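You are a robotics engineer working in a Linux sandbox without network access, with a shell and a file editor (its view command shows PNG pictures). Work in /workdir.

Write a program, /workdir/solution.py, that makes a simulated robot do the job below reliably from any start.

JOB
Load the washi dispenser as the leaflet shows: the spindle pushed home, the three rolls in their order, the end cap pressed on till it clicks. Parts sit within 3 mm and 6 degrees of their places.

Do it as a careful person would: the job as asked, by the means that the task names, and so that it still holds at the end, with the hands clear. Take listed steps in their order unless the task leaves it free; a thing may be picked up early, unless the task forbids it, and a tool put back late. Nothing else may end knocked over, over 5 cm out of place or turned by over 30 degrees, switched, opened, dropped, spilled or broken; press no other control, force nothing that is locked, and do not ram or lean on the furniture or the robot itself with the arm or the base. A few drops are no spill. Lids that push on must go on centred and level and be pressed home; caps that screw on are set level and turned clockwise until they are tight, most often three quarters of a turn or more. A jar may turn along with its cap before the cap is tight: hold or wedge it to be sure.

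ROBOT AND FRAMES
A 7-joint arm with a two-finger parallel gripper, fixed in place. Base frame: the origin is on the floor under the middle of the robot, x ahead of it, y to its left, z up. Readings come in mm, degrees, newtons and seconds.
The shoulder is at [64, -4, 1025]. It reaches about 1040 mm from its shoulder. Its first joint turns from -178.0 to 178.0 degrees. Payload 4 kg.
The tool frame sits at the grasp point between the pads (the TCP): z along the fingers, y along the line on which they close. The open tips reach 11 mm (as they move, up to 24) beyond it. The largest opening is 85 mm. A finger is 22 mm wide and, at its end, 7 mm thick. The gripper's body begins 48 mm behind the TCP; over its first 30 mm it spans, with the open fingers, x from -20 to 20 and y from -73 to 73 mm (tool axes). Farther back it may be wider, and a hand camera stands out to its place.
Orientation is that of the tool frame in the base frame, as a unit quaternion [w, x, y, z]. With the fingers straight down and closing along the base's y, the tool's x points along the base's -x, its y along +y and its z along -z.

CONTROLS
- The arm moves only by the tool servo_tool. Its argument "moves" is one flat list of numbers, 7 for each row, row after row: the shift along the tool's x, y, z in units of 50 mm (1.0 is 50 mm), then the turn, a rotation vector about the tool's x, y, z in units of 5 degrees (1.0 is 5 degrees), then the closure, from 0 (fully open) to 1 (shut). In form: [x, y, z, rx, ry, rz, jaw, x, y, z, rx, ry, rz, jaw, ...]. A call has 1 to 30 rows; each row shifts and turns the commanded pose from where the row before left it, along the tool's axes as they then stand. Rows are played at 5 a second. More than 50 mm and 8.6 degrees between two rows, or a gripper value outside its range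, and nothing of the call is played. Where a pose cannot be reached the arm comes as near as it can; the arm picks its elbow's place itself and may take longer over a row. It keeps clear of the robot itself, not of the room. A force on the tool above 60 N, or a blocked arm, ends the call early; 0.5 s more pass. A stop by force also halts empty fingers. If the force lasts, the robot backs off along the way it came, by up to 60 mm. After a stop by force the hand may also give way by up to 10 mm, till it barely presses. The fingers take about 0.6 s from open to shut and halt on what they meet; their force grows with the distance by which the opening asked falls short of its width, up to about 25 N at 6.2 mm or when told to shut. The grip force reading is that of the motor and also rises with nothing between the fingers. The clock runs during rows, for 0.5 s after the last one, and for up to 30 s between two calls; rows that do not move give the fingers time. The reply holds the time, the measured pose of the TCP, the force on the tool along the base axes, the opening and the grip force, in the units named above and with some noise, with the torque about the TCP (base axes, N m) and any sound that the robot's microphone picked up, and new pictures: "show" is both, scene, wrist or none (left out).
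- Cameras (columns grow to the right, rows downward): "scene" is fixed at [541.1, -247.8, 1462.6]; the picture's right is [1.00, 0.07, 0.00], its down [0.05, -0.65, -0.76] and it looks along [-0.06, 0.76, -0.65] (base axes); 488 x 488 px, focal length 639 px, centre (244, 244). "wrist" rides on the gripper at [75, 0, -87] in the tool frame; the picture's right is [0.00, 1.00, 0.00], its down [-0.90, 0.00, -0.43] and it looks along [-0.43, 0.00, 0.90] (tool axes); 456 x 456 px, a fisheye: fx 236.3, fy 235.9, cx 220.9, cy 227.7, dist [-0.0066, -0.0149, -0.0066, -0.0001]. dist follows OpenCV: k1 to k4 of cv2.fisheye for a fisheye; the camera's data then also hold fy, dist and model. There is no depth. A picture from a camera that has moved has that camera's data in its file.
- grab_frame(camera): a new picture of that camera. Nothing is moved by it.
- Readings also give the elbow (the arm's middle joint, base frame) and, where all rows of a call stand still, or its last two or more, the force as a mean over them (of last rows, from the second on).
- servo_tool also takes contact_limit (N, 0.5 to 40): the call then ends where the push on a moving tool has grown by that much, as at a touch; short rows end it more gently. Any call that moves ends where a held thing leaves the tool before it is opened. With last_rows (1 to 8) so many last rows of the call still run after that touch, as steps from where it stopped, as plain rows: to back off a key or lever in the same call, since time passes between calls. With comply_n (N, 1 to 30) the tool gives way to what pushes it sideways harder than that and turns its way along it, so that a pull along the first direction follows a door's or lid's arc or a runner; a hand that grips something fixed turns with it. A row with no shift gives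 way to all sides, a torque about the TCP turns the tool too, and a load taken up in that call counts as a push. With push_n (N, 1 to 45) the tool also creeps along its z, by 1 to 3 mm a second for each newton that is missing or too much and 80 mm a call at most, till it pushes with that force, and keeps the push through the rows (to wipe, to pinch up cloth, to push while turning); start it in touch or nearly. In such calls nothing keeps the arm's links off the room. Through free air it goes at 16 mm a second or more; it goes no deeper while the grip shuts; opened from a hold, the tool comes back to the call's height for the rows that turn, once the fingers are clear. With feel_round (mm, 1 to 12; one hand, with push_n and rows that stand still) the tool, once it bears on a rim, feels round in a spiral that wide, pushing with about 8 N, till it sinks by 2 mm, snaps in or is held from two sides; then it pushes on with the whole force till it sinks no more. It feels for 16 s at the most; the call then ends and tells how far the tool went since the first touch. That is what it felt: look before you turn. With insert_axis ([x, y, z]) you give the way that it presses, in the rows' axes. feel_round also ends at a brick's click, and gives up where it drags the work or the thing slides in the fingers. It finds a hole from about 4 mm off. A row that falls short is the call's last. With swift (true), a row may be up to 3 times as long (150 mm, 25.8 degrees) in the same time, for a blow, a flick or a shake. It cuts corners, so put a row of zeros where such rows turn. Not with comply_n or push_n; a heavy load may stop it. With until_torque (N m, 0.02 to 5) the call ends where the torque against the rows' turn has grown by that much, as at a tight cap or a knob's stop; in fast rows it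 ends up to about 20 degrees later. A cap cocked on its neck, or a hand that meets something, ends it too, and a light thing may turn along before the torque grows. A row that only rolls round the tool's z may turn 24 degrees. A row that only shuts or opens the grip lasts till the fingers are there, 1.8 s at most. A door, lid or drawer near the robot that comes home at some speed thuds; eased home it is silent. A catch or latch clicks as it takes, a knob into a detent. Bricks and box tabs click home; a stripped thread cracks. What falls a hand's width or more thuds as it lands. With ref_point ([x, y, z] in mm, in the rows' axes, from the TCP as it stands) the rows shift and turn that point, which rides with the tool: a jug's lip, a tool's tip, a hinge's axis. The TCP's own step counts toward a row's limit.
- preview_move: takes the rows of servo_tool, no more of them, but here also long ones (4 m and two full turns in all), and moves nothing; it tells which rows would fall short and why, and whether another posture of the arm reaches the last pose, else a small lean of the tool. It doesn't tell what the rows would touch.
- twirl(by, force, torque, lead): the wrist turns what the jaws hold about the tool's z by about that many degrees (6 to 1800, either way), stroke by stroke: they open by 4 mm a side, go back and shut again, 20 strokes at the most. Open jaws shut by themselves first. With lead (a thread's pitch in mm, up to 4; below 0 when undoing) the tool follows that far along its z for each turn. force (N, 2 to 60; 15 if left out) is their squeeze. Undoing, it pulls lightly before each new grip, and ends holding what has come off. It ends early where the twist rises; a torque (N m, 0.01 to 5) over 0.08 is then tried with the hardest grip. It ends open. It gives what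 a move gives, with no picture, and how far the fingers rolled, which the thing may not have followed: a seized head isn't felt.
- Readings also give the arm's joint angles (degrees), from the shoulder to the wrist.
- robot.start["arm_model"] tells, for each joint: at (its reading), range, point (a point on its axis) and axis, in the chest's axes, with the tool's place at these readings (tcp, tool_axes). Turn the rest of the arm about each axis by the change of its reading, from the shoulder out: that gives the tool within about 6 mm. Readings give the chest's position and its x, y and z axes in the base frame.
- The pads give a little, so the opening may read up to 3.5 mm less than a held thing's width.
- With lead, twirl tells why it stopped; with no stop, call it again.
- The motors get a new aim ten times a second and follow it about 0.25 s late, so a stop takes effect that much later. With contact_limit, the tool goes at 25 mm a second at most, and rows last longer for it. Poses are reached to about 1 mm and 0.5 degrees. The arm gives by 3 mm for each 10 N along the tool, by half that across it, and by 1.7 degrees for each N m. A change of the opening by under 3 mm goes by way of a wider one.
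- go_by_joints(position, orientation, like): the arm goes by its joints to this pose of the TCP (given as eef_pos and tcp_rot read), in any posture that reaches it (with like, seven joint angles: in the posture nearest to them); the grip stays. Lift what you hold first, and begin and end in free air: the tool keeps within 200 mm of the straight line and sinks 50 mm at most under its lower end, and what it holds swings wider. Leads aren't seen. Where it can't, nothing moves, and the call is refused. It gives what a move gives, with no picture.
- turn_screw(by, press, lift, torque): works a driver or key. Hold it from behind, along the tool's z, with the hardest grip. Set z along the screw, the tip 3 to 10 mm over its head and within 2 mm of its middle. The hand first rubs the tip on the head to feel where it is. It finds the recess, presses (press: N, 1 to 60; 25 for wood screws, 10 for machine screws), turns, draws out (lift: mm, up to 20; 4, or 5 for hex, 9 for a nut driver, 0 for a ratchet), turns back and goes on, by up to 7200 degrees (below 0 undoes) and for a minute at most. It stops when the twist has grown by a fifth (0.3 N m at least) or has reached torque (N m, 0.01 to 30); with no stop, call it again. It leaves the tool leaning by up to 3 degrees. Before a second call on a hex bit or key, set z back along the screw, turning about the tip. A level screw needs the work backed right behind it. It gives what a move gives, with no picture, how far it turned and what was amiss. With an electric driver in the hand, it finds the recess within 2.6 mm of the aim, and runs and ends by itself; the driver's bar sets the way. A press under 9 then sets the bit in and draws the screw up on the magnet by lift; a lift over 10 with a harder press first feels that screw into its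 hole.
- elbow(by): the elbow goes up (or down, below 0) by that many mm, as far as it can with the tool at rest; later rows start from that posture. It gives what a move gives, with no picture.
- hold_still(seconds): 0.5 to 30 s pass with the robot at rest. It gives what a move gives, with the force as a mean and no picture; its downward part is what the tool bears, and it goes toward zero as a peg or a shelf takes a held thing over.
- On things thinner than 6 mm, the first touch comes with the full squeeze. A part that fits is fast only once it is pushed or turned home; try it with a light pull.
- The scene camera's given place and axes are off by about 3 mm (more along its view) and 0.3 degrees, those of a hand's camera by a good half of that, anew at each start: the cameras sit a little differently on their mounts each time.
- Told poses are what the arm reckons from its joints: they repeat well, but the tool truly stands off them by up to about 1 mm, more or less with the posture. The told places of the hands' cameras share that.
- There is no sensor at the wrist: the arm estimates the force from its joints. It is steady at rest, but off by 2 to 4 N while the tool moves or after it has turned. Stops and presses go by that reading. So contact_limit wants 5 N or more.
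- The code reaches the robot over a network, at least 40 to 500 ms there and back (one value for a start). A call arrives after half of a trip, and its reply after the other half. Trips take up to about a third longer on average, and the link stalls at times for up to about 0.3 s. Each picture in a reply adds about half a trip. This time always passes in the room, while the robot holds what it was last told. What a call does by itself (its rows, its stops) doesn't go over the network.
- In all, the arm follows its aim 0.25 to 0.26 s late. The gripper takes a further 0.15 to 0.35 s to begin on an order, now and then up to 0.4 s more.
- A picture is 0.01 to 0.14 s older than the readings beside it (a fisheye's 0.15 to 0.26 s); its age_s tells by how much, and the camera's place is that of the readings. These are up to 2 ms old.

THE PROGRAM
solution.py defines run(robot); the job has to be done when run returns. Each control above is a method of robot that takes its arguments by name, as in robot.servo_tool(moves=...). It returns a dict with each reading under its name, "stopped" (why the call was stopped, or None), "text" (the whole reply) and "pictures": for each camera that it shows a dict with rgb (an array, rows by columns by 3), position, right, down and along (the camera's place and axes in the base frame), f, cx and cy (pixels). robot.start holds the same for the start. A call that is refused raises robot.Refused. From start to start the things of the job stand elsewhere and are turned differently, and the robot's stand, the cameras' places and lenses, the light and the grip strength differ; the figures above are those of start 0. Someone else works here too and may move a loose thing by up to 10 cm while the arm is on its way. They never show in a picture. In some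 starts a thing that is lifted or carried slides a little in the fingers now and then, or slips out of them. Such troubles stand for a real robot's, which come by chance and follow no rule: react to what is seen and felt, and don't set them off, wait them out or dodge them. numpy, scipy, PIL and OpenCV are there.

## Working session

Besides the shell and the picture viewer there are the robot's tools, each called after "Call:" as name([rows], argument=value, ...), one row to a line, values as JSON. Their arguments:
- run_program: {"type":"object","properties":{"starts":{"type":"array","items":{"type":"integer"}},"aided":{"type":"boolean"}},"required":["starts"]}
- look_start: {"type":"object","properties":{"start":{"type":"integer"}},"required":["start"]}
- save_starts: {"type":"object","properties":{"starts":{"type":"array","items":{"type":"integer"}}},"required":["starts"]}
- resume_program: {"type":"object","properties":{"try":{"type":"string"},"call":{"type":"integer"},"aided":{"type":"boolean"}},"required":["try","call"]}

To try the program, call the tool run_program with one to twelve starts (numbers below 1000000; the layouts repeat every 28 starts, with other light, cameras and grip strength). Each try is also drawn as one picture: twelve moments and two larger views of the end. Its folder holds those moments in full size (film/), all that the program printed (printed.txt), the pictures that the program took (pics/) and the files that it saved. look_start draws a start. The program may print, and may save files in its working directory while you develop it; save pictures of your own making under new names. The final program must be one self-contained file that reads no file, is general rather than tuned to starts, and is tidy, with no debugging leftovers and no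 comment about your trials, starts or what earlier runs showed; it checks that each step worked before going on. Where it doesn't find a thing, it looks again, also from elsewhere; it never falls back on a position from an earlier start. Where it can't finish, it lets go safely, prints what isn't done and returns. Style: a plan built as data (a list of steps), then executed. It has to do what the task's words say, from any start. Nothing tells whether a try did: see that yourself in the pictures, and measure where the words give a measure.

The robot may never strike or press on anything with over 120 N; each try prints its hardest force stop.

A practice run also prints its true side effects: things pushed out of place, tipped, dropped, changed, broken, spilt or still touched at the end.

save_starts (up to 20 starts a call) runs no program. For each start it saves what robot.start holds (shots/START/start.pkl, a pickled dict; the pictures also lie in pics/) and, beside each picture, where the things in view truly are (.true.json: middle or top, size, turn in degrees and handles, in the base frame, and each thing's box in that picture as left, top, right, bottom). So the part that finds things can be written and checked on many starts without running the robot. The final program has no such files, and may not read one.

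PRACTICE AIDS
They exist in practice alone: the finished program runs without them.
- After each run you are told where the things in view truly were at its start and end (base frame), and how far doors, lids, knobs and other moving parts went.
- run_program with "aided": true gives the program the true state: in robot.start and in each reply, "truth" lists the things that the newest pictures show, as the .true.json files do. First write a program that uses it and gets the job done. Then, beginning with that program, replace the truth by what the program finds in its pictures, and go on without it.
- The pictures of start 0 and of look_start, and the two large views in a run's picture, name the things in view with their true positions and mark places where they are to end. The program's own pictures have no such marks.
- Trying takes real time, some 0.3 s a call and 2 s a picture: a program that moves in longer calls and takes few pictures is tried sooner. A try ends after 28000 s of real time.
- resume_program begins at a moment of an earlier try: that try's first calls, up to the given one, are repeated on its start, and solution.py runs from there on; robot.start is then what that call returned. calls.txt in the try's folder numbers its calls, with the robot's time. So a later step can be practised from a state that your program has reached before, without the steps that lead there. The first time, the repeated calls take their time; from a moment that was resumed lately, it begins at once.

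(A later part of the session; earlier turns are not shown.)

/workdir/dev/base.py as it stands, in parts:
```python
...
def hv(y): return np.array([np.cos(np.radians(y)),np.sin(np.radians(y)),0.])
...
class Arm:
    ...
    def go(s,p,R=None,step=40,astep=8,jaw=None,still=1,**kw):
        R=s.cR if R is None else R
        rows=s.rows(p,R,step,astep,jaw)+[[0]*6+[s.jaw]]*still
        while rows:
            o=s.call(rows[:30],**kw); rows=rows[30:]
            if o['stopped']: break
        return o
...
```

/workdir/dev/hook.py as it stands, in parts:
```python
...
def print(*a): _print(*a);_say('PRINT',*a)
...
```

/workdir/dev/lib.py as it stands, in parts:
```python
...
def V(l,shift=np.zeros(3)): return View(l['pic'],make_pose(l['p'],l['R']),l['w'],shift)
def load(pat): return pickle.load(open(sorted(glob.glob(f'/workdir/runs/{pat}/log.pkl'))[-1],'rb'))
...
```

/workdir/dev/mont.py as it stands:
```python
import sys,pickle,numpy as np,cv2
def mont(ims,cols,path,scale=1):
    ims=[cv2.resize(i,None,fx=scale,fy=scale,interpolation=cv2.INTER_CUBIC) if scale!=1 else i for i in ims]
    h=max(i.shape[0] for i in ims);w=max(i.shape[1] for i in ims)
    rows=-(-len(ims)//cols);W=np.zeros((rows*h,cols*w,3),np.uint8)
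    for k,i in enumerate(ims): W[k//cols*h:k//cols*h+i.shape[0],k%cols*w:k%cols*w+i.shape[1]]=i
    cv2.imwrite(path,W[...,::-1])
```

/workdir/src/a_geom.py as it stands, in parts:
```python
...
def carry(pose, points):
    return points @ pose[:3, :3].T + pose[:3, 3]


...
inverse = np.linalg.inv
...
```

Call:
run_program(starts=[13,1,2,3,4,5], aided=true)

```text
start 13: the program ran to its end; ended at 1273 s after 585 calls; force stops 0; side effects: none; picture: runs/014_start13/film.png
truly, at the start (base frame, mm): washi dispenser middle [398.0, 432.0, 780.0], turned -97.0 degrees; wooden spindle middle [685.0, 122.0, 760.0], turned 22.0 degrees; pink washi roll middle [580.0, 307.0, 767.0], turned -113.0 degrees; green washi roll middle [547.0, 167.0, 767.0], turned 36.0 degrees; purple washi roll middle [514.0, 212.0, 767.0], turned 36.0 degrees; end cap middle [630.0, 284.0, 767.0], turned 67.0 degrees; roll rest middle [531.0, 190.0, 745.0], turned -54.0 degrees; roll rest middle [605.0, 295.0, 745.0], turned -23.0 degrees; spindle rest middle [688.0, 117.0, 745.0], turned -68.0 degrees; leaflet middle [600.0, 489.0, 883.0], turned -45.0 degrees
truly, at the end (base frame, mm): washi dispenser middle [398.0, 432.0, 780.0], turned -97.0 degrees; wooden spindle middle [411.0, 437.0, 797.0], turned 84.0 degrees; pink washi roll middle [412.0, 447.0, 797.0], turned -3.0 degrees; green washi roll middle [410.0, 432.0, 796.0], turned 4.0 degrees; purple washi roll middle [415.0, 318.0, 747.0], turned 41.0 degrees; end cap middle [630.0, 283.0, 767.0], turned 67.0 degrees; spindle rest middle [688.0, 117.0, 745.0], turned -68.0 degrees; roll rest middle [530.0, 190.0, 745.0], turned -54.0 degrees; roll rest middle [605.0, 295.0, 745.0], turned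 -23.0 degrees; leaflet middle [600.0, 489.0, 883.0], turned -45.0 degrees
purple roll: the arm did not get there (stopped in row 15: the held thing left the tool; the commanded pose is now the measured one)
purple roll: it could not be made out clearly
purple roll: it could not be made out clearly
purple roll: the arm did not get there (out of reach)
purple roll: it could not be made out clearly
purple roll: the arm did not get there (out of reach)
Not loaded: purple roll, end cap

start 1: the program ran to its end; ended at 307 s after 183 calls; force stops 0; side effects: none; picture: runs/014_start1/film.png
truly, at the start (base frame, mm): washi dispenser middle [413.0, 361.0, 780.0], turned 63.0 degrees; wooden spindle middle [668.0, 153.0, 760.0], turned 45.0 degrees; pink washi roll middle [618.0, 350.0, 767.0], turned -146.0 degrees; green washi roll middle [585.0, 257.0, 767.0], turned 58.0 degrees; purple washi roll middle [539.0, 287.0, 767.0], turned 58.0 degrees; end cap middle [647.0, 304.0, 767.0], turned 34.0 degrees; purple bead middle [221.0, 566.0, 757.0], turned -45.0 degrees; gold spacer middle [189.0, 599.0, 754.0], turned -45.0 degrees; heart bead middle [156.0, 631.0, 760.0], turned -45.0 degrees; knurled end knob middle [261.0, 606.0, 758.0], turned -135.0 degrees; bead board middle [208.0, 619.0, 748.0], turned -45.0 degrees; green bead middle [228.0, 639.0, 757.0], turned -45.0 degrees; gold spacer middle [196.0, 671.0, 754.0], turned -45.0 degrees; marble pen holder middle [113.0, 735.0, 762.0], turned -45.0 degrees
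truly, at the end (base frame, mm): washi dispenser middle [412.0, 360.0, 780.0], turned 64.0 degrees; wooden spindle middle [398.0, 360.0, 797.0], turned 168.0 degrees; pink washi roll middle [393.0, 350.0, 796.0], turned 167.0 degrees; green washi roll middle [400.0, 364.0, 796.0], turned 167.0 degrees; purple washi roll middle [407.0, 377.0, 796.0], turned 167.0 degrees; end cap middle [414.0, 393.0, 796.0], turned -36.0 degrees; purple bead middle [221.0, 566.0, 757.0], turned -45.0 degrees; knurled end knob middle [261.0, 606.0, 758.0], turned -135.0 degrees; roll rest middle [563.0, 274.0, 745.0], turned -32.0 degrees; gold spacer middle [189.0, 599.0, 754.0], turned -45.0 degrees; bead board middle [208.0, 619.0, 748.0], turned -45.0 degrees; leaflet middle [588.0, 549.0, 883.0], turned -46.0 degrees; green bead middle [228.0, 639.0, 757.0], turned -45.0 degrees; heart bead middle [156.0, 631.0, 760.0], turned -45.0 degrees; roll rest middle [632.0, 327.0, 745.0], turned -56.0 degrees; gold spacer middle [196.0, 671.0, 754.0], turned -45.0 degrees
purple roll: it is 3.1 mm off its place
The dispenser is loaded.

start 2: the program ran to its end; ended at 281 s after 163 calls; force stops 0; side effects: none; picture: runs/014_start2/film.png
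truly, at the start (base frame, mm): washi dispenser middle [460.0, 337.0, 780.0], turned -23.0 degrees; wooden spindle middle [781.0, 50.0, 760.0], turned 62.0 degrees; pink washi roll middle [717.0, 195.0, 767.0], turned -151.0 degrees; green washi roll middle [628.0, 102.0, 767.0], turned 40.0 degrees; purple washi roll middle [593.0, 144.0, 767.0], turned 40.0 degrees; end cap middle [741.0, 146.0, 767.0], turned 28.0 degrees; roll rest middle [611.0, 124.0, 745.0], turned -50.0 degrees; roll rest middle [729.0, 171.0, 745.0], turned -61.0 degrees; spindle rest middle [787.0, 48.0, 745.0], turned -27.0 degrees; leaflet middle [704.0, 421.0, 883.0], turned -42.0 degrees
truly, at the end (base frame, mm): washi dispenser middle [459.0, 337.0, 780.0], turned -23.0 degrees; pink washi roll middle [449.0, 355.0, 797.0], turned -132.0 degrees; green washi roll middle [462.0, 349.0, 796.0], turned 76.0 degrees; purple washi roll middle [476.0, 343.0, 796.0], turned 88.0 degrees; end cap middle [492.0, 336.0, 796.0], turned 82.0 degrees; roll rest middle [612.0, 124.0, 745.0], turned -49.0 degrees; purple bead middle [363.0, 425.0, 757.0], turned -45.0 degrees; leaflet middle [704.0, 421.0, 883.0], turned -42.0 degrees; knurled end knob middle [402.0, 465.0, 758.0], turned -135.0 degrees; gold spacer middle [330.0, 458.0, 754.0], turned -45.0 degrees; roll rest middle [730.0, 171.0, 745.0], turned -61.0 degrees; green bead middle [370.0, 497.0, 757.0], turned -45.0 degrees; bead board middle [350.0, 477.0, 748.0], turned -45.0 degrees; heart bead middle [298.0, 490.0, 760.0], turned -45.0 degrees; gold spacer middle [337.0, 530.0, 754.0], turned -45.0 degrees; spindle rest middle [786.0, 47.0, 745.0], turned -28.0 degrees
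The dispenser is loaded.

start 3: the program ran to its end; ended at 245 s after 127 calls; force stops 0; side effects: none; picture: runs/014_start3/film.png
truly, at the start (base frame, mm): washi dispenser middle [427.0, 545.0, 780.0], turned 141.0 degrees; wooden spindle middle [741.0, 174.0, 760.0], turned 59.0 degrees; pink washi roll middle [597.0, 408.0, 767.0], turned -148.0 degrees; green washi roll middle [597.0, 230.0, 767.0], turned 66.0 degrees; purple washi roll middle [546.0, 252.0, 767.0], turned 66.0 degrees; end cap middle [624.0, 360.0, 767.0], turned 31.0 degrees; purple bead middle [292.0, 566.0, 757.0], turned -45.0 degrees; knurled end knob middle [332.0, 606.0, 758.0], turned -135.0 degrees; gold spacer middle [259.0, 599.0, 754.0], turned -45.0 degrees; roll rest middle [572.0, 242.0, 745.0], turned -24.0 degrees
truly, at the end (base frame, mm): washi dispenser middle [456.0, 523.0, 780.0], turned 149.0 degrees; wooden spindle middle [455.0, 509.0, 797.0], turned -95.0 degrees; pink washi roll middle [460.0, 505.0, 796.0], turned -96.0 degrees; green washi roll middle [419.0, 525.0, 767.0], turned -33.0 degrees; purple washi roll middle [546.0, 252.0, 767.0], turned 66.0 degrees; end cap middle [624.0, 360.0, 767.0], turned 31.0 degrees; knurled end knob middle [332.0, 606.0, 758.0], turned -135.0 degrees; purple bead middle [292.0, 566.0, 757.0], turned -45.0 degrees; bead board middle [279.0, 619.0, 748.0], turned -45.0 degrees; leaflet middle [638.0, 557.0, 883.0], turned -44.0 degrees; marble pen holder middle [184.0, 735.0, 762.0], turned -45.0 degrees; leaflet middle [328.0, 879.0, 883.0], turned -45.0 degrees; roll rest middle [611.0, 384.0, 745.0], turned -58.0 degrees; roll rest middle [572.0, 241.0, 745.0], turned -24.0 degrees
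green roll: it did not stay on the dispenser
green roll: the arm did not get there (out of reach)
green roll: the arm did not get there (out of reach)
green roll: the arm did not get there (out of reach)
green roll: the arm did not get there (out of reach)
green roll: the arm did not get there (out of reach)
Not loaded: green roll, purple roll, end cap

start 4: the program ran to its end; ended at 364 s after 193 calls; force stops 0; side effects: none; picture: runs/014_start4/film.png
truly, at the start (base frame, mm): washi dispenser middle [547.0, 407.0, 780.0], turned 24.0 degrees; wooden spindle middle [791.0, 166.0, 760.0], turned 60.0 degrees; pink washi roll middle [689.0, 276.0, 767.0], turned -130.0 degrees; green washi roll middle [708.0, 64.0, 767.0], turned 29.0 degrees; purple washi roll middle [681.0, 112.0, 767.0], turned 29.0 degrees; end cap middle [730.0, 239.0, 767.0], turned 50.0 degrees; heart bead middle [333.0, 525.0, 760.0], turned -45.0 degrees; gold spacer middle [365.0, 493.0, 754.0], turned -45.0 degrees; marble pen holder middle [290.0, 629.0, 762.0], turned -45.0 degrees; purple bead middle [398.0, 460.0, 757.0], turned -45.0 degrees; bead board middle [385.0, 513.0, 748.0], turned -45.0 degrees; green bead middle [405.0, 533.0, 757.0], turned -45.0 degrees; knurled end knob middle [438.0, 500.0, 758.0], turned -135.0 degrees; pen barrel middle [165.0, 732.0, 761.0], turned 135.0 degrees
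truly, at the end (base frame, mm): washi dispenser middle [537.0, 403.0, 780.0], turned 27.0 degrees; wooden spindle middle [526.0, 411.0, 797.0], turned -71.0 degrees; pink washi roll middle [517.0, 407.0, 796.0], turned -71.0 degrees; green washi roll middle [530.0, 414.0, 796.0], turned 126.0 degrees; purple washi roll middle [544.0, 420.0, 796.0], turned 130.0 degrees; end cap middle [559.0, 428.0, 796.0], turned -83.0 degrees; leaflet middle [753.0, 445.0, 883.0], turned -45.0 degrees; roll rest middle [709.0, 257.0, 745.0], turned -40.0 degrees; knurled end knob middle [438.0, 500.0, 758.0], turned -135.0 degrees; purple bead middle [398.0, 460.0, 757.0], turned -45.0 degrees; green bead middle [405.0, 533.0, 757.0], turned -45.0 degrees; bead board middle [385.0, 513.0, 748.0], turned -45.0 degrees; gold spacer middle [365.0, 493.0, 754.0], turned -45.0 degrees; spindle rest middle [796.0, 162.0, 745.0], turned -30.0 degrees; roll rest middle [694.0, 87.0, 745.0], turned -60.0 degrees; gold spacer middle [373.0, 565.0, 754.0], turned -45.0 degrees
pink roll: it is 2.0 mm off its place
The dispenser is loaded.

start 5: the program ran to its end; ended at 414 s after 207 calls; force stops 0; side effects: none; picture: runs/014_start5/film.png
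truly, at the start (base frame, mm): washi dispenser middle [603.0, 325.0, 780.0], turned 87.0 degrees; wooden spindle middle [713.0, 63.0, 760.0], turned 40.0 degrees; pink washi roll middle [723.0, 260.0, 767.0], turned -127.0 degrees; green washi roll middle [700.0, 180.0, 767.0], turned 42.0 degrees; purple washi roll middle [663.0, 221.0, 767.0], turned 42.0 degrees; end cap middle [766.0, 226.0, 767.0], turned 53.0 degrees; roll rest middle [682.0, 202.0, 745.0], turned -48.0 degrees; spindle rest middle [718.0, 59.0, 745.0], turned -50.0 degrees
truly, at the end (base frame, mm): washi dispenser middle [601.0, 321.0, 780.0], turned 89.0 degrees; wooden spindle middle [589.0, 314.0, 797.0], turned -43.0 degrees; pink washi roll middle [589.0, 305.0, 796.0], turned -42.0 degrees; green washi roll middle [589.0, 320.0, 796.0], turned -42.0 degrees; purple washi roll middle [589.0, 335.0, 795.0], turned -40.0 degrees; end cap middle [589.0, 352.0, 796.0], turned -8.0 degrees; roll rest middle [681.0, 200.0, 745.0], turned -48.0 degrees; leaflet middle [728.0, 455.0, 883.0], turned -48.0 degrees; roll rest middle [743.0, 241.0, 745.0], turned -38.0 degrees; purple bead middle [363.0, 496.0, 757.0], turned -45.0 degrees; knurled end knob middle [402.0, 535.0, 758.0], turned -135.0 degrees; spindle rest middle [718.0, 59.0, 745.0], turned -50.0 degrees; gold spacer middle [330.0, 528.0, 754.0], turned -45.0 degrees; bead board middle [350.0, 548.0, 748.0], turned -45.0 degrees; green bead middle [370.0, 568.0, 757.0], turned -45.0 degrees; heart bead middle [298.0, 561.0, 760.0], turned -45.0 degrees
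purple roll: it is 1.9 mm off its place
The dispenser is loaded.
```

```bash
cd /workdir && grep -n -A32 'PICKED green' runs/014_start3/dev.txt | cut -c1-175 | head -60; echo; grep -E 'PRESS|INSPECT|PICKED' runs/014_start{1,2,4,5}/dev.txt | cut -c14-150
```

```text
45:140.2 PICKED green roll sense -1 tilt 0 w 37.7 q [ 49.  57.  52.  78. -45.  66. -17.]
46-146.4 #21 inhand green roll [6.3 0.4 9.2] pitch 5.7 sup 0.29 w 36.9
47-146.4 #21 follow dispenser 1 [438.8 519.1 797.8] yaw 140.9 moved 0.5 sup 0.87 rate 0.67 col 0.83
48-149.3 #22 inhand green roll [6.  0.4 8.3] pitch 3.8 sup 0.31 w 36.9
49-149.3 #22 follow dispenser 2 [438.9 519.2 798.4] yaw 140.9 moved 0.5 sup 0.87 rate 0.68 col 0.85
50-149.3   seat [0.1 0.1 0.1] [0.  1.6 0.1]
51-155.8 #23 inhand green roll [ 3.  -0.2 10.3] pitch 0.7 sup 0.29 w 36.9
52-155.8 #23 follow dispenser 3 [439.  518.9 798.6] yaw 141.0 moved 0.3 sup 0.83 rate 0.67 col 0.86
53-155.8   seat [0.3 0.1 0.2] [-0.   1.3 -0. ]
54-163.6   slid to 41.5: [39.5  0.3 -0.5]
55-167.2   slid to 23.8: [23.4  0.2 -0.5]
56-168.2 #24 inhand green roll [5.  0.5 8.3] pitch 2.5 sup 0.45 w 36.9
57-176.3 #25 follow dispenser 1 [438.9 518.3 794.8] yaw 143.7 moved 3.9 sup 0.23 rate 0.11 col 0.44
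58-176.3 #25 search dispenser 0.58[471 498 798]
59-176.3 #25 follow dispenser 1 [471.1 498.1 797.8] yaw 148.5 moved 0.0 sup 0.88 rate 0.62 col 0.81
60-179.8 #26 follow dispenser 1 [470.8 498.3 798.2] yaw 148.5 moved 0.5 sup 0.84 rate 0.64 col 0.83
61-182.7 #27 follow dispenser 2 [471.  498.3 798.6] yaw 148.5 moved 0.4 sup 0.83 rate 0.63 col 0.82
62-182.7 #27 inspect green roll 2 [446.1 513.2 796.9] yaw 149.7 moved 5.3 sup 0.43 rate 0.03 col 0.00
63-182.7 #27 inspect green roll 2 [446.1 513.2 796.8] yaw 149.7 moved 2.9 sup 0.45 rate 0.03 col 0.00
64-182.7 #27 inspect green roll 2 [437.8 518.4 797.4] yaw 148.7 moved 1.0 sup 0.13 rate 0.02 col 0.05
65-182.7 #27 inspect green roll 2 [424.6 525.6 796.2] yaw 148.3 moved 6.2 sup 0.27 rate 0.12 col 0.19
66-182.7 INSPECT green roll False true [ 58.4   4.8 -31. ] q [ 86.  53.  57.  76. -44.  74. -59.]
67-182.7 PRINT green roll: it did not stay on the dispenser
68-186.6 #28 follow dispenser 1 [470.8 498.3 798. ] yaw 148.4 moved 0.5 sup 0.81 rate 0.65 col 0.83
69-189.5 #29 follow dispenser 2 [470.8 498.4 798.5] yaw 148.4 moved 0.5 sup 0.82 rate 0.63 col 0.82
70-189.5 #29 inspect green roll 2 [445.9 513.3 796.7] yaw 149.2 moved 5.3 sup 0.47 rate 0.02 col 0.00
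71-189.5 #29 inspect green roll 2 [445.9 513.3 796.7] yaw 149.2 moved 2.9 sup 0.48 rate 0.02 col 0.00
72-189.5 #29 inspect green roll 2 [433.2 520.8 797. ] yaw 148.6 moved 4.1 sup 0.11 rate 0.04 col 0.13
73-189.5 #29 inspect green roll 2 [424.2 525.6 795.7] yaw 148.0 moved 6.4 sup 0.28 rate 0.12 col 0.19
74-189.5 INSPECT green roll False true [ 58.4   4.8 -31. ] q [ 86.  53.  57.  76. -43.  74. -60.]
75-212.4 #35 search green roll 0.37[424 523 755] 0.27[414 522 770] 0.23[418 526 769]
76-221.9 #36 follow green roll 1 [421.9 522.5 749.5] yaw 88.7 moved 5.8 sup 0.43 rate 0.15 col 0.23
77-221.9 #36 search green roll 0.39[416 534 750] 0.25[416 536 764] 0.19[414 536 767]

t1/dev.txt: 38.8 PICKED spindle sense +1 tilt 0 w 24.0 q [ 32.  62.  47.  61. -42.  72. -35.]
t1/dev.txt: 72.8 INSPECT spindle [ 0.9 -0.  -0.4] true [ 0.5 -0.5 -1. ] q [ 71.  30.  24. 103. -16.  51.  24.]
t1/dev.txt: 87.6 PICKED pink roll sense +1 tilt 12 w 37.6 q [35. 52.  6. 72. -9. 45. 98.]
t1/dev.txt:126.9 INSPECT pink roll [ 8.9 -0.1 -0.9] true [ 9.5 -0.5 -1. ] q [ 70.  30.  23. 103. -15.  51.  23.]
t1/dev.txt:141.9 PICKED green roll sense +1 tilt 1 w 37.6 q [ 47.  56.  44.  74. -39.  64. -33.]
t1/dev.txt:176.4 INSPECT green roll [25.8 -0.2 -0.8] true [26.5 -0.9 -2. ] q [ 70.  30.  23. 103. -15.  51.  23.]
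t1/dev.txt:191.5 PICKED purple roll sense +1 tilt 0 w 37.2 q [ 52.  53.  42.  80. -38.  62. -35.]
t1/dev.txt:228.3 INSPECT purple roll [42.2  0.7 -1.8] true [41.7  0.1 -3. ] q [ 70.  30.  22. 103. -14.  50.  21.]
t1/dev.txt:234.4 INSPECT purple roll [42.3  0.8 -2. ] true [41.7  0.1 -3. ] q [ 70.  30.  22. 104. -14.  50.  21.]
t1/dev.txt:251.7 INSPECT purple roll [40.7  0.8 -2.2] true [40.8 -0.3 -3. ] q [ 70.  30.  22. 104. -14.  50.  22.]
t1/dev.txt:267.9 PICKED end cap sense +1 tilt 12 w 37.2 q [ 47.  58.  44.  72. -48.  55. -52.]
t1/dev.txt:297.2 PRESS calls 6 went [-2.2  0.2 -0.9] True
t1/dev.txt:305.4 INSPECT end cap [55.9  0.  -1.8] true [56.2  0.2 -2. ] q [ 69.  29.  21. 104. -13.  50.  21.]
t2/dev.txt: 37.8 PICKED spindle sense -1 tilt 12 w 23.6 q [ -9.  74. -36.  29.  24.  78. 147.]
t2/dev.txt: 74.6 INSPECT spindle [ 0.1 -0.1 -0.4] true [ 1.3 -0.  -1. ] q [  9.  41. -37.  89.  27.  59. 104.]
t2/dev.txt: 88.8 PICKED pink roll sense -1 tilt 1 w 37.6 q [  9.  68. -24.  38.  22.  78.  94.]
t2/dev.txt:128.3 INSPECT pink roll [ 9.7 -0.4 -0.3] true [10.8 -0.4 -1. ] q [ 10.  41. -36.  89.  26.  59. 105.]
t2/dev.txt:142.8 PICKED green roll sense -1 tilt 1 w 37.6 q [ -4.  53. -27.  73.  24.  60. 105.]
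t2/dev.txt:179.5 INSPECT green roll [24.7 -0.2 -1.7] true [23.8 -0.3 -2. ] q [ 10.  41. -36.  89.  26.  59. 105.]
t2/dev.txt:192.9 PICKED purple roll sense -1 tilt 2 w 37.6 q [ -1.  51. -27.  79.  24.  56.  99.]
t2/dev.txt:227.5 INSPECT purple roll [39.  -0.4 -1.8] true [39.  -0.3 -2. ] q [ 10.  41. -35.  89.  25.  58. 106.]
t2/dev.txt:242.4 PICKED end cap sense -1 tilt 2 w 37.6 q [  6.  71. -23.  30.  20.  82. 101.]
t2/dev.txt:270.7 PRESS calls 6 went [-0.9  0.2 -0.7] True
t2/dev.txt:279.2 INSPECT end cap [56.5 -0.8 -1.2] true [56.5 -0.5 -2. ] q [ 10.  40. -34.  90.  25.  58. 106.]
t4/dev.txt: 38.2 PICKED spindle sense -1 tilt 16 w 23.4 q [  6.  70.  -0.  30. -14.  71. 147.]
t4/dev.txt: 78.6 INSPECT spindle [1.5 0.1 0.3] true [ 1.5  0.3 -1. ] q [ 32.  60.  -3.  39.   2.  81. 172.]
t4/dev.txt: 96.6 PICKED pink roll sense -1 tilt 0 w 37.4 q [ 25.  66.   5.  38.  -5.  76. 119.]
t4/dev.txt:143.0 INSPECT pink roll [10.6 -0.3 -0.7] true [10.6  0.1 -1. ] q [ 30.  61. -11.  38.  10.  82. 169.]
t4/dev.txt:150.4 INSPECT pink roll [10.8 -0.3 -0.7] true [10.6  0.1 -1. ] q [ 31.  61.  -9.  39.   8.  81. 169.]
t4/dev.txt:175.1 INSPECT pink roll [ 8.8 -0.3 -0.5] true [ 9.3 -0.4 -1. ] q [ 30.  61. -12.  38.  10.  82. 168.]
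t4/dev.txt:192.6 PICKED green roll sense -1 tilt 0 w 37.4 q [  6.  60.   4.  52.  -5.  68. 117.]
t4/dev.txt:237.8 INSPECT green roll [25.3 -0.3 -1.4] true [24.9  0.  -2. ] q [ 30.  61. -13.  39.  11.  81. 168.]
t4/dev.txt:255.0 PICKED purple roll sense -1 tilt 0 w 37.4 q [ 12.  57.   6.  60.  -6.  64. 113.]
t4/dev.txt:294.3 INSPECT purple roll [38.8 -0.3 -1.5] true [39.2 -0.1 -2. ] q [ 30.  61. -12.  39.  11.  81. 168.]
t4/dev.txt:311.6 PICKED end cap sense -1 tilt 4 w 37.4 q [ 18.  69.   1.  33.  -5.  76. 124.]
t4/dev.txt:352.0 PRESS calls 15 went [-8.7 -0.7 -1.6] True
t4/dev.txt:361.7 INSPECT end cap [56.  -0.3 -1.7] true [56.7 -0.2 -2. ] q [ 31.  60. -10.  40.   9.  81. 169.]
t5/dev.txt: 43.1 PICKED spindle sense +1 tilt 0 w 24.2 q [  3.  61.  -5.  50.   5.  69. -57.]
t5/dev.txt: 85.1 INSPECT spindle [1.5 0.1 0.3] true [ 1.   0.2 -1. ] q [ 13.  43. -32.  83.  25.  61.  37.]
t5/dev.txt:102.9 PICKED pink roll sense +1 tilt 1 w 37.4 q [ 15.  74. -40.  26.  37.  85. 112.]
t5/dev.txt:145.9 INSPECT pink roll [10.2  0.  -0.7] true [10.  -0.3 -1. ] q [ 13.  44. -34.  83.  26.  61.  36.]
t5/dev.txt:162.7 PICKED green roll sense +1 tilt 1 w 37.4 q [  3.  66. -40.  49.  37.  75.  99.]
t5/dev.txt:203.3 INSPECT green roll [25.8  0.2 -0.9] true [26.   0.5 -2. ] q [ 12.  44. -35.  83.  27.  61.  35.]
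t5/dev.txt:220.1 PICKED purple roll sense +1 tilt 1 w 37.4 q [  5.  64. -41.  57.  38.  71.  91.]
t5/dev.txt:262.1 INSPECT purple roll [41.   0.  -1.1] true [40.1  0.3 -2. ] q [ 12.  44. -34.  83.  26.  61.  36.]
t5/dev.txt:269.7 INSPECT purple roll [41.1  0.1 -1.2] true [40.1  0.3 -2. ] q [ 12.  44. -35.  83.  27.  61.  35.]
t5/dev.txt:291.5 INSPECT purple roll [39.7 -0.1 -1.6] true [39.1  0.2 -2. ] q [ 12.  44. -34.  83.  26.  61.  36.]
t5/dev.txt:310.9 PICKED end cap sense +1 tilt 8 w 37.4 q [ 14.  70.  -6.  30.   1.  74. -53.]
t5/dev.txt:401.3 PRESS calls 9 went [-5.6 -0.2 -0.8] True
t5/dev.txt:411.6 INSPECT end cap [57.1 -0.3 -1.8] true [56.5  0.  -2. ] q [ 14.  43. -31.  82.  23.  62.  40.]
```

View /workdir/runs/014_start3/film.png

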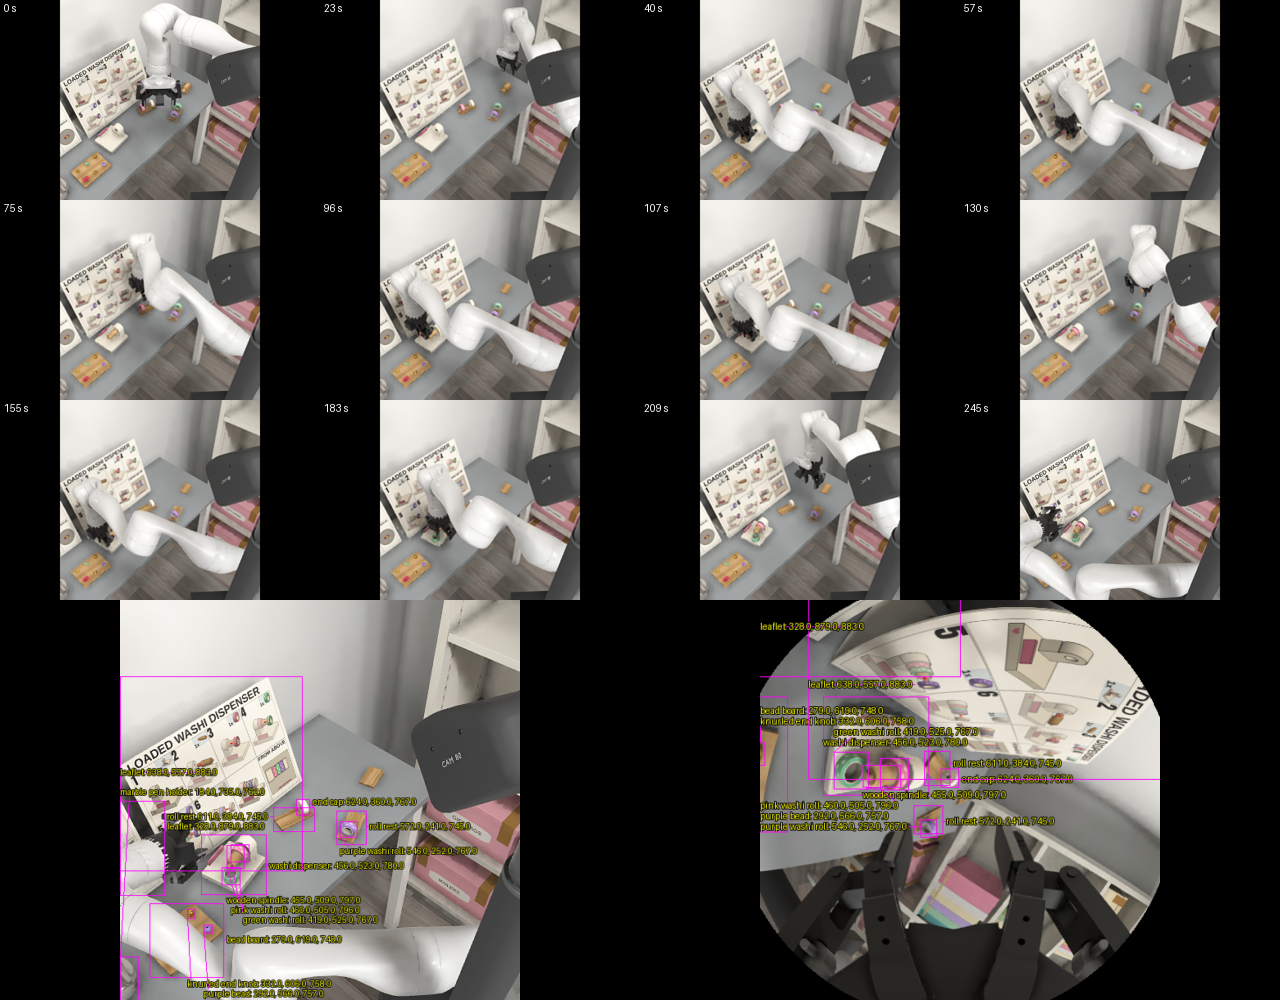

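```bash
cd /workdir && grep -A70 'PICKED purple' runs/014_start13/dev.txt | cut -c1-150 | head -48; cd dev; python - <<'E'
from lib import *
L=load('014_start3');M=load('014_start13')
ims=[]
for k in (20,21,23,24):
    l=L[k];v=V(l,l['shift']);t=l['truth']['green washi roll']
    print(k,carry(inverse(v.tool),np.array(t['centre'],float)),t['yaw'],t['tilt'],l['w'])
    ims.append(v.rgb.astype(np.uint8))
k0=[k for k,l in enumerate(M) if l['tag']=='find'][0]
for k in (k0-2,k0+4,k0+6,k0+8):
    ims.append(M[k]['pic']['rgb']);print(k,M[k]['tag'])
mont(ims,4,'../v/a.png')
E
```

```text
207.8 PICKED purple roll sense -1 tilt 1 w 37.4 q [ 11.  44. -20.  93.  18.  46.  88.]
211.8    stop: stopped in row 15: the held thing left the tool; the commanded pose is thud [ 1.  -1.1 -0.9]
211.8 PRINT purple roll: the arm did not get there (stopped in row 15: the held thing left the tool; the commanded pose is now the measured one)
219.4 #29 follow dispenser 1 [413.6 455.5 797.4] yaw -97.7 moved 0.3 sup 0.90 rate 0.61 col 0.71
222.9 #30 follow dispenser 2 [413.9 455.4 797.8] yaw -97.7 moved 0.4 sup 0.86 rate 0.66 col 0.78
222.9 #30 inspect purple roll 2 [408.6 417.5 796.1] yaw -97.4 moved 1.0 sup 0.37 rate 0.00 col 0.00
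222.9 #30 inspect purple roll 2 [405.5 403.1 793.5] yaw -97.4 moved 6.7 sup 0.27 rate 0.00 col 0.00
222.9 #30 inspect purple roll 2 [405.4 402.7 793.5] yaw -97.4 moved 3.5 sup 0.26 rate 0.00 col 0.00
222.9 INSPECT purple roll False true [136.8  18.3 -51. ] q [ 48.  33. -10.  96.   7.  52.  21.]
244.3 #36 search purple roll 0.84[414 318 747] 0.16[418 324 769] 0.15[416 328 769]
252.8 #37 follow purple roll 1 [415.  317.4 750.5] yaw 65.2 moved 3.5 sup 1.00 rate 0.00 col 1.00
252.8 #37 search purple roll 0.34[417 321 765] 0.00[415 318 750] 0.00[416 307 767]
276.2 #43 search purple roll 0.82[414 318 747] 0.14[415 325 770]
284.6 #44 follow purple roll 1 [415.1 318.7 748.8] yaw -74.0 moved 2.0 sup 0.97 rate 0.00 col 1.00
284.6 #44 search purple roll 0.00[421 319 746] 0.00[408 303 767] 0.00[420 305 766]
308.1 #50 search purple roll 0.84[414 318 748]
316.9 #51 follow purple roll 1 [414.8 317.9 749.3] yaw -67.6 moved 1.9 sup 1.00 rate 0.00 col 1.00
316.9 #51 search purple roll 0.33[416 321 765] 0.00[415 318 749] 0.00[408 306 766]
339.3 #57 search purple roll 0.84[414 318 747] 0.24[413 325 768] 0.15[415 325 770]
348.2 #58 follow purple roll 1 [415.1 318.  749.2] yaw -73.4 moved 2.3 sup 1.00 rate 0.00 col 1.00
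348.2 #58 search purple roll 0.30[414 319 765] 0.00[415 319 748]
370.6 #64 search purple roll 0.84[414 318 747]
379.5 #65 follow purple roll 1 [414.9 317.5 749.9] yaw 65.3 moved 2.9 sup 1.00 rate 0.00 col 0.99
379.5 #65 search purple roll 0.21[419 316 767] 0.00[415 318 749] 0.00[416 307 767]
401.8 #71 search purple roll 0.84[414 318 747] 0.15[415 325 770]
410.5 #72 follow purple roll 1 [414.9 318.5 748.9] yaw -40.3 moved 1.7 sup 1.00 rate 0.00 col 1.00
410.5 #72 search purple roll 0.33[415 320 764] 0.23[413 317 766] 0.16[413 315 766]
432.8 #78 search purple roll 0.84[414 318 747] 0.13[419 327 768]
441.6 #79 follow purple roll 1 [415.1 318.1 749.2] yaw 64.2 moved 2.3 sup 1.00 rate 0.00 col 1.00
441.6 #79 search purple roll 0.32[415 319 764] 0.00[420 318 748] 0.00[420 304 766]
465.2 #85 search purple roll 0.83[414 318 747] 0.13[417 324 770]
473.9 #86 follow purple roll 1 [414.8 318.  749.3] yaw 18.5 moved 2.2 sup 1.00 rate 0.00 col 1.00
473.9 #86 search purple roll 0.31[417 322 765] 0.00[415 318 749] 0.00[416 308 767]
473.9 PRINT purple roll: it could not be made out clearly
479.4 #87 follow dispenser 1 [413.7 455.2 797. ] yaw -97.9 moved 0.9 sup 0.82 rate 0.63 col 0.73
482.9 #88 follow dispenser 2 [413.9 454.9 797.4] yaw -98.0 moved 0.6 sup 0.74 rate 0.67 col 0.78
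482.9 #88 inspect purple roll 2 [408.7 417.3 796.2] yaw -97.7 moved 1.1 sup 0.49 rate 0.00 col 0.00
482.9 #88 inspect purple roll 2 [405.4 403.8 793.1] yaw -97.3 moved 5.7 sup 0.22 rate 0.00 col 0.00
482.9 #88 inspect purple roll 2 [405.3 403.3 793. ] yaw -97.4 moved 4.2 sup 0.24 rate 0.00 col 0.00
482.9 INSPECT purple roll False true [136.8  18.3 -51. ] q [ 66.  33.  15.  96. -11.  52.  36.]
504.5 #94 search purple roll 0.84[414 318 747] 0.16[417 324 767]
513.2 #95 follow purple roll 1 [415.  318.1 749.1] yaw 66.3 moved 2.1 sup 1.00 rate 0.00 col 1.00
513.2 #95 search purple roll 0.33[416 321 765] 0.23[412 317 767] 0.00[415 319 747]
537.1 #101 search purple roll 0.83[414 318 747] 0.14[416 324 769]
546.0 #102 follow purple roll 1 [415.1 317.9 749.3] yaw -37.6 moved 2.3 sup 1.00 rate 0.00 col 1.00
546.0 #102 search purple roll 0.30[415 320 764] 0.00[417 312 766] 0.00[415 319 747]
568.3 #108 search purple roll 0.84[414 318 747] 0.16[416 324 768]
576.9 #109 follow purple roll 1 [415.  318.2 749.5] yaw 53.9 moved 2.4 sup 1.00 rate 0.00 col 1.00
20 [ 7.   -1.61 56.05] 66.0 90 52.0
21 [ 5.78 -0.06 -1.75] 90.0 100 36.9
23 [ 5.26  0.04 -1.81] 86.0 98 36.9
24 [ 5.69 -0.03 -2.44] 88.0 98 36.9
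29 view_dispenser
35 find
37 pick
39 find
```

View /workdir/v/a.png

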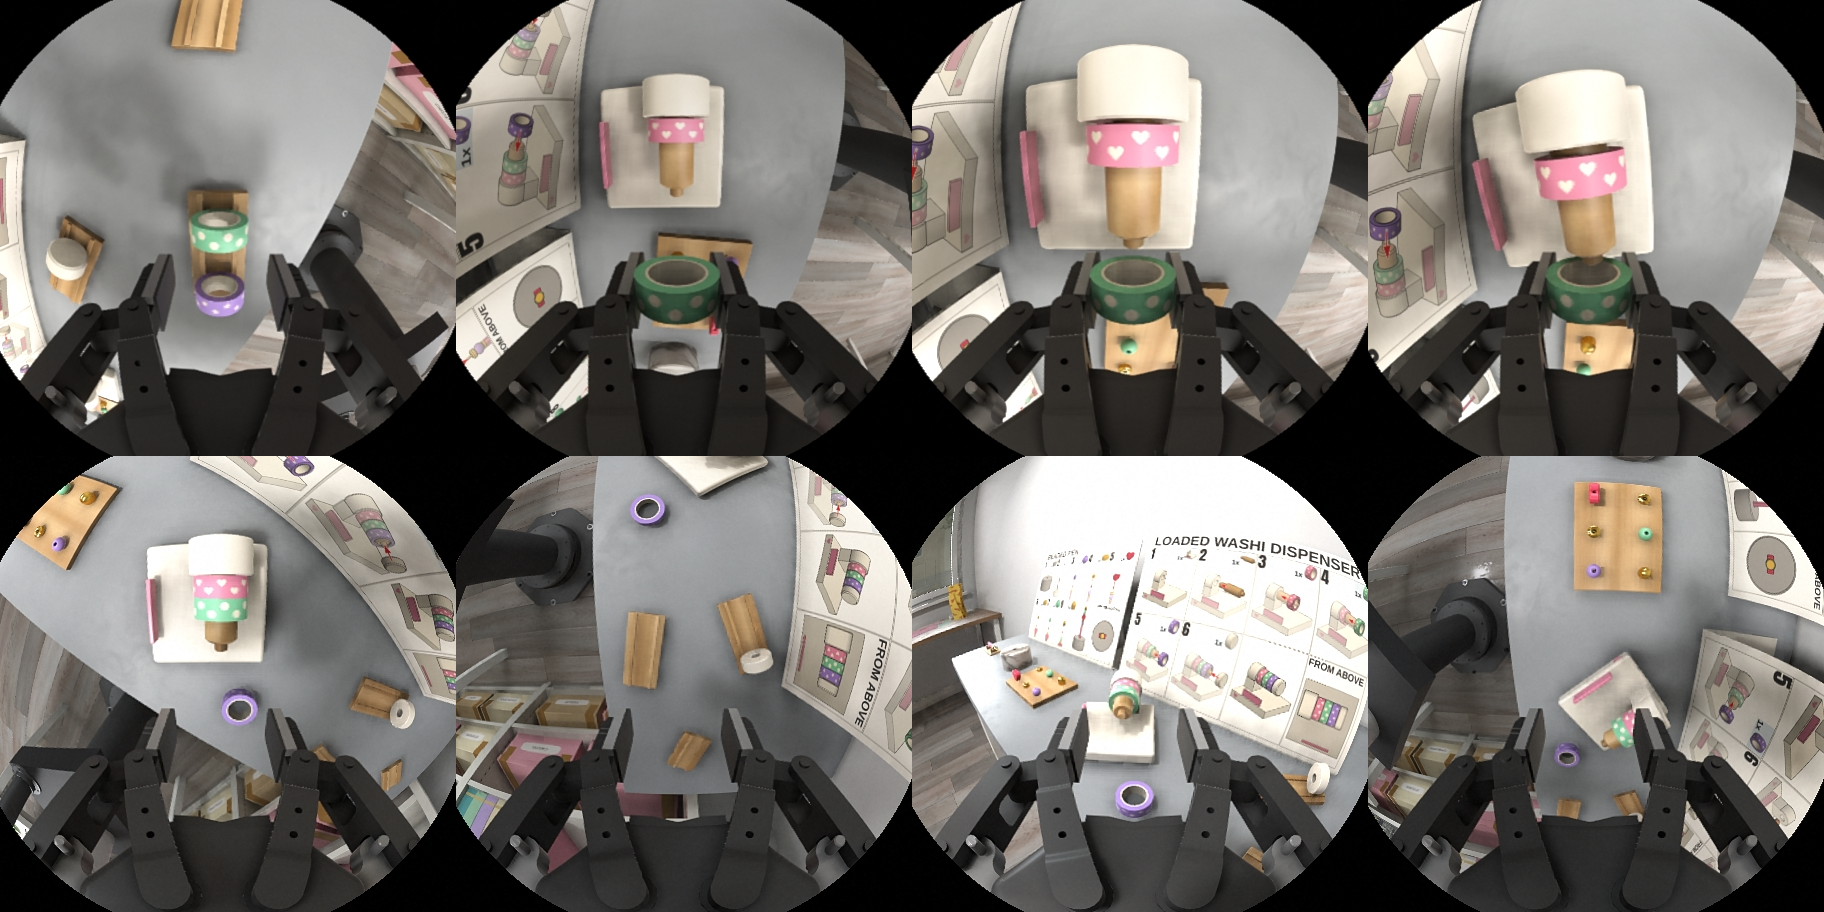

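```bash
cd /workdir && tail -32 runs/014_start4/calls.txt | cut -c1-110 | head -14; grep -B6 -A3 PRESS runs/014_start4/dev.txt | cut -c1-140; grep -B12 -A1 PRESS runs/014_start5/dev.txt | cut -c1-140; cat dev/base.py | head -50; python - <<'E'
import pickle
s=pickle.load(open('/workdir/shots/0/start.pkl','rb'))
print(s['arm_model'])
E
```

```text
162 319.9 s servo_tool
163 322.7 s servo_tool
164 325.6 s servo_tool
165 326.8 s servo_tool
166 329.1 s servo_tool
167 330.1 s servo_tool
168 332.4 s servo_tool
169 333.4 s servo_tool
170 334.9 s servo_tool
171 336.6 s servo_tool
172 337.6 s servo_tool
173 338.6 s servo_tool
174 339.7 s servo_tool
175 340.7 s servo_tool
326.8   seat [-0.1 -0.1  0.1] [-0.   1.1 -0.7]
332.4   slid to 58.0: [59.1  0.4  0.4]
334.9    stop: stopped in row 3: the force on the tool changed by as much as was aske  [0.3 1.8 0. ]
336.6    stop: stopped in row 4: the force on the tool changed by as much as was aske  [ 0.5  0.8 -0.6]
336.6   slid to 51.0: [58.   0.5  1. ]
351.0    stop: None snap [7.2 5.6 2.4]
352.0 PRESS calls 15 went [-8.7 -0.7 -1.6] True
358.1 #45 follow dispenser 1 [511.5 402.1 797.9] yaw 26.9 moved 5.8 sup 0.63 rate 0.43 col 0.74
361.7 #46 follow dispenser 2 [509.  400.9 798.1] yaw 26.9 moved 2.8 sup 0.69 rate 0.58 col 0.78
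361.7 #46 inspect end cap 2 [559.1 426.  796.2] yaw 25.9 moved 0.3 sup 0.73 rate 0.57 col 0.65
367.3 #48 follow dispenser 1 [588.6 300.5 797.3] yaw 87.4 moved 0.6 sup 0.85 rate 0.63 col 0.80
371.0 #49 inhand end cap [-7.7  0.3  9.5] pitch -2.1 sup 0.94 w 37.4
371.0 #49 follow dispenser 2 [588.8 300.3 797.7] yaw 87.5 moved 0.4 sup 0.86 rate 0.62 col 0.80
371.0   seat [1. 0. 0.] [-0.   1.6 -0.2]
378.4 #50 inhand end cap [-8.   0.2  9.8] pitch -2.1 sup 0.94 w 37.4
378.4 #50 follow dispenser 3 [588.7 300.3 797.7] yaw 87.6 moved 0.1 sup 0.79 rate 0.58 col 0.72
378.4   seat [1.1 0.  0. ] [-0.   1.6 -0.3]
386.3   slid to 58.0: [57.5  0.5 -0.1]
389.4    stop: stopped in row 5: the force on the tool changed by as much as was aske  [-1.   1.8  0.2]
391.4    stop: stopped in row 4: the force on the tool changed by as much as was aske  [ 0.7  1.6 -1.9]
391.4   slid to 51.0: [55.4  1.2  0.2]
400.1    stop: None snap [ 0.4  8.5 -1. ]
401.3 PRESS calls 9 went [-5.6 -0.2 -0.8] True
407.9 #51 follow dispenser 1 [588.  296.2 797.2] yaw 89.5 moved 4.1 sup 0.86 rate 0.61 col 0.78
import numpy as np, pickle, time
from scipy.spatial.transform import Rotation as Rot
np.set_printoptions(precision=2, suppress=True, linewidth=200)
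def R_of(q): return Rot.from_quat([q[1],q[2],q[3],q[0]]).as_matrix()
def down(yaw, tilt=0.0):
    """tool x along heading yaw (deg), fingers down; tilt about the tool y"""
    c,s=np.cos(np.radians(yaw)),np.sin(np.radians(yaw))
    R=np.array([[c,s,0],[s,-c,0],[0,0,-1.]])
    return R@Rot.from_euler('y',tilt,degrees=True).as_matrix()
def hv(y): return np.array([np.cos(np.radians(y)),np.sin(np.radians(y)),0.])
Z=np.array([0,0,1.])
class Arm:
    def __init__(s,robot):
        s.r=robot; s.jaw=0.0 if robot.start['width']>80 else 1.0; s.take(robot.start); s.log=[]; s.truth={}
        s.tr(robot.start); s.cp,s.cR=s.p.copy(),s.R.copy()
    def tr(s,o):
        t=o.get('truth')
        if t:
            if isinstance(t,dict): t=t.get('things',[])
            for a in t: s.truth[a['name']]=a
    def take(s,o):
        s.o=o; s.p=np.array(o['eef_pos'],float); s.R=R_of(o['tcp_rot']); s.q=np.array(o['joint angles'])
    def call(s,rows,**kw):
        o=s.r.servo_tool(moves=[float(x) for r in rows for x in r],**kw); s.take(o); s.tr(o)
        for r in rows:
            s.cp=s.cp+s.cR@np.array(r[:3])*50; s.cR=s.cR@Rot.from_rotvec(np.radians(np.array(r[3:6])*5)).as_matrix()
        if o['stopped']: s.cp,s.cR=s.p.copy(),s.R.copy()
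        return o
    def rows(s,p,R,step=40,astep=8,jaw=None):
        p=np.array(p,float)
        if jaw is not None: s.jaw=jaw
        rv=Rot.from_matrix(s.cR.T@R).as_rotvec()
        n=max(1,int(np.ceil(max(np.linalg.norm(p-s.cp)/step,np.degrees(np.linalg.norm(rv))/astep))))
        out=[];Rc=s.cR.copy();d=(p-s.cp)/n
        for i in range(n):
            out.append([*(Rc.T@d/50),*(np.degrees(rv)/n/5),s.jaw]); Rc=Rc@Rot.from_rotvec(rv/n).as_matrix()
        return out
    def go(s,p,R=None,step=40,astep=8,jaw=None,still=1,**kw):
        R=s.cR if R is None else R
        rows=s.rows(p,R,step,astep,jaw)+[[0]*6+[s.jaw]]*still
        while rows:
            o=s.call(rows[:30],**kw); rows=rows[30:]
            if o['stopped']: break
        return o
    def turn_to(s,p,yaw,tilt=0):
        cur=np.degrees(np.arctan2(s.R[1,1],s.R[0,1]))+90
        d=(yaw-cur+180)%360-180
        az=np.degrees(np.arctan2(p[1],p[0])-np.arctan2(s.p[1],s.p[0]))
        q7=lambda d:s.q[6]+SG*(d-az)
        if abs(q7(d))>172: d-=360*np.sign(d)
{'at': [43.02, 22.08, -6.65, 83.9, 2.59, 74.14, 130.16], 'range': [[-175.0, 175.0], [-126.0, 126.0], [-175.0, 175.0], [2.0, 145.0], [-175.0, 175.0], [-117.0, 117.0], [-175.0, 175.0]], 'point': [[60.0, 0.0, -128.4], [63.7, -3.9, 0.0], [125.8, 45.4, 195.0], [178.8, 103.5, 390.2], [303.2, 261.0, 333.6], [368.7, 339.0, 304.7], [368.7, 339.2, 137.3]], 'axis': [[0.0, 0.0, 1.0], [-0.6822, 0.7311, 0.0], [-0.2748, -0.2564, -0.9267], [-0.7561, 0.6531, 0.0435], [-0.6199, -0.7358, 0.2728], [-0.7648, 0.6443, 0.0], [-0.0004, -0.0004, 1.0]], 'slides': [False, False, False, False, False, False, False], 'tcp': [368.7, 339.3, -4.8], 'tool_axes': [[-1.0, -0.0008, -0.0004], [-0.0008, 1.0, 0.0004], [0.0004, 0.0004, -1.0]]}
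```

```bash
cd /workdir && sed -n '/PICKED end cap/,/^367/p' runs/014_start5/dev.txt | cut -c1-140; cat > dev/e7.py <<'E'
def run(robot):
    A=Arm(robot);A.jaw=1;u=hv(24.5);p0=A.p.copy()
    def rep(t):
        o=A.o;F=np.array(o.get('mean force',o['force']));print(t,'x %.1f z %.1f F %.1f Fz %.1f'%((p0-A.p)@u,A.p[2]-p0[2],F@u,F[2]),o.get('heard',''),o['stopped'] or '')
    A.go(A.cp-Z*7,step=2,still=2);rep('down')
    for i in range(11):
        A.go(A.cp-u*1.2,still=2);rep('p')
E
cat dev/base.py dev/e7.py > solution.py
```

```text
310.9 PICKED end cap sense +1 tilt 8 w 37.4 q [ 14.  70.  -6.  30.   1.  74. -53.]
318.2 #42 inhand end cap [-7.9  0.   9.5] pitch -2.0 sup 0.94 w 37.4
318.2 #42 follow dispenser 1 [588.7 300.3 797.3] yaw 87.5 moved 0.5 sup 0.86 rate 0.63 col 0.80
322.1 #43 inhand end cap [-7.3  0.2  9.3] pitch -2.2 sup 0.94 w 37.4
322.1 #43 follow dispenser 2 [588.8 300.4 797.7] yaw 87.5 moved 0.5 sup 0.86 rate 0.63 col 0.80
322.1   seat [ 1.1  0.  -0. ] [-0.   1.6 -0.3]
329.6 #44 inhand end cap [-7.5  0.3  9.7] pitch -2.0 sup 0.93 w 37.4
329.6 #44 follow dispenser 3 [588.8 300.2 797.9] yaw 87.6 moved 0.3 sup 0.83 rate 0.58 col 0.72
329.6   seat [ 1.3  0.  -0. ] [-0.   1.5 -0.3]
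336.3    stop: stopped in row 7: the force on the tool changed by as much as was aske  [1.  1.7 0.4]
338.3    stop: stopped in row 4: the force on the tool changed by as much as was aske  [ 0.1 -0.3  0.4]
338.3   slid to 58.0: [62.6  0.9  1.5]
343.4 #45 inhand end cap [-7.8  0.1  9.4] pitch -2.2 sup 0.93 w 37.4
343.4 #45 follow dispenser 1 [588.7 300.3 797.3] yaw 87.5 moved 0.7 sup 0.87 rate 0.62 col 0.79
347.2 #46 inhand end cap [-7.7  0.1 10. ] pitch -2.2 sup 0.93 w 37.4
347.2 #46 follow dispenser 2 [588.8 300.2 797.4] yaw 87.5 moved 0.2 sup 0.86 rate 0.63 col 0.80
347.2   seat [ 0.9  0.  -0. ] [-0.   1.7 -0.2]
354.5 #47 inhand end cap [-7.7  0.3  9.8] pitch -2.0 sup 0.92 w 37.4
354.5 #47 follow dispenser 3 [588.8 300.  797.6] yaw 87.6 moved 0.3 sup 0.81 rate 0.58 col 0.78
354.5   seat [1.1 0.1 0.1] [-0.   1.4 -0.1]
360.3    stop: stopped in row 7: the force on the tool changed by as much as was aske  [0.5 1.2 1.4]
362.2    stop: stopped in row 4: the force on the tool changed by as much as was aske  [-0.4  0.5 -0.3]
362.2   slid to 58.0: [62.9  0.5  1.6]
367.3 #48 inhand end cap [-7.6  0.1  9.5] pitch -2.0 sup 0.93 w 37.4
```

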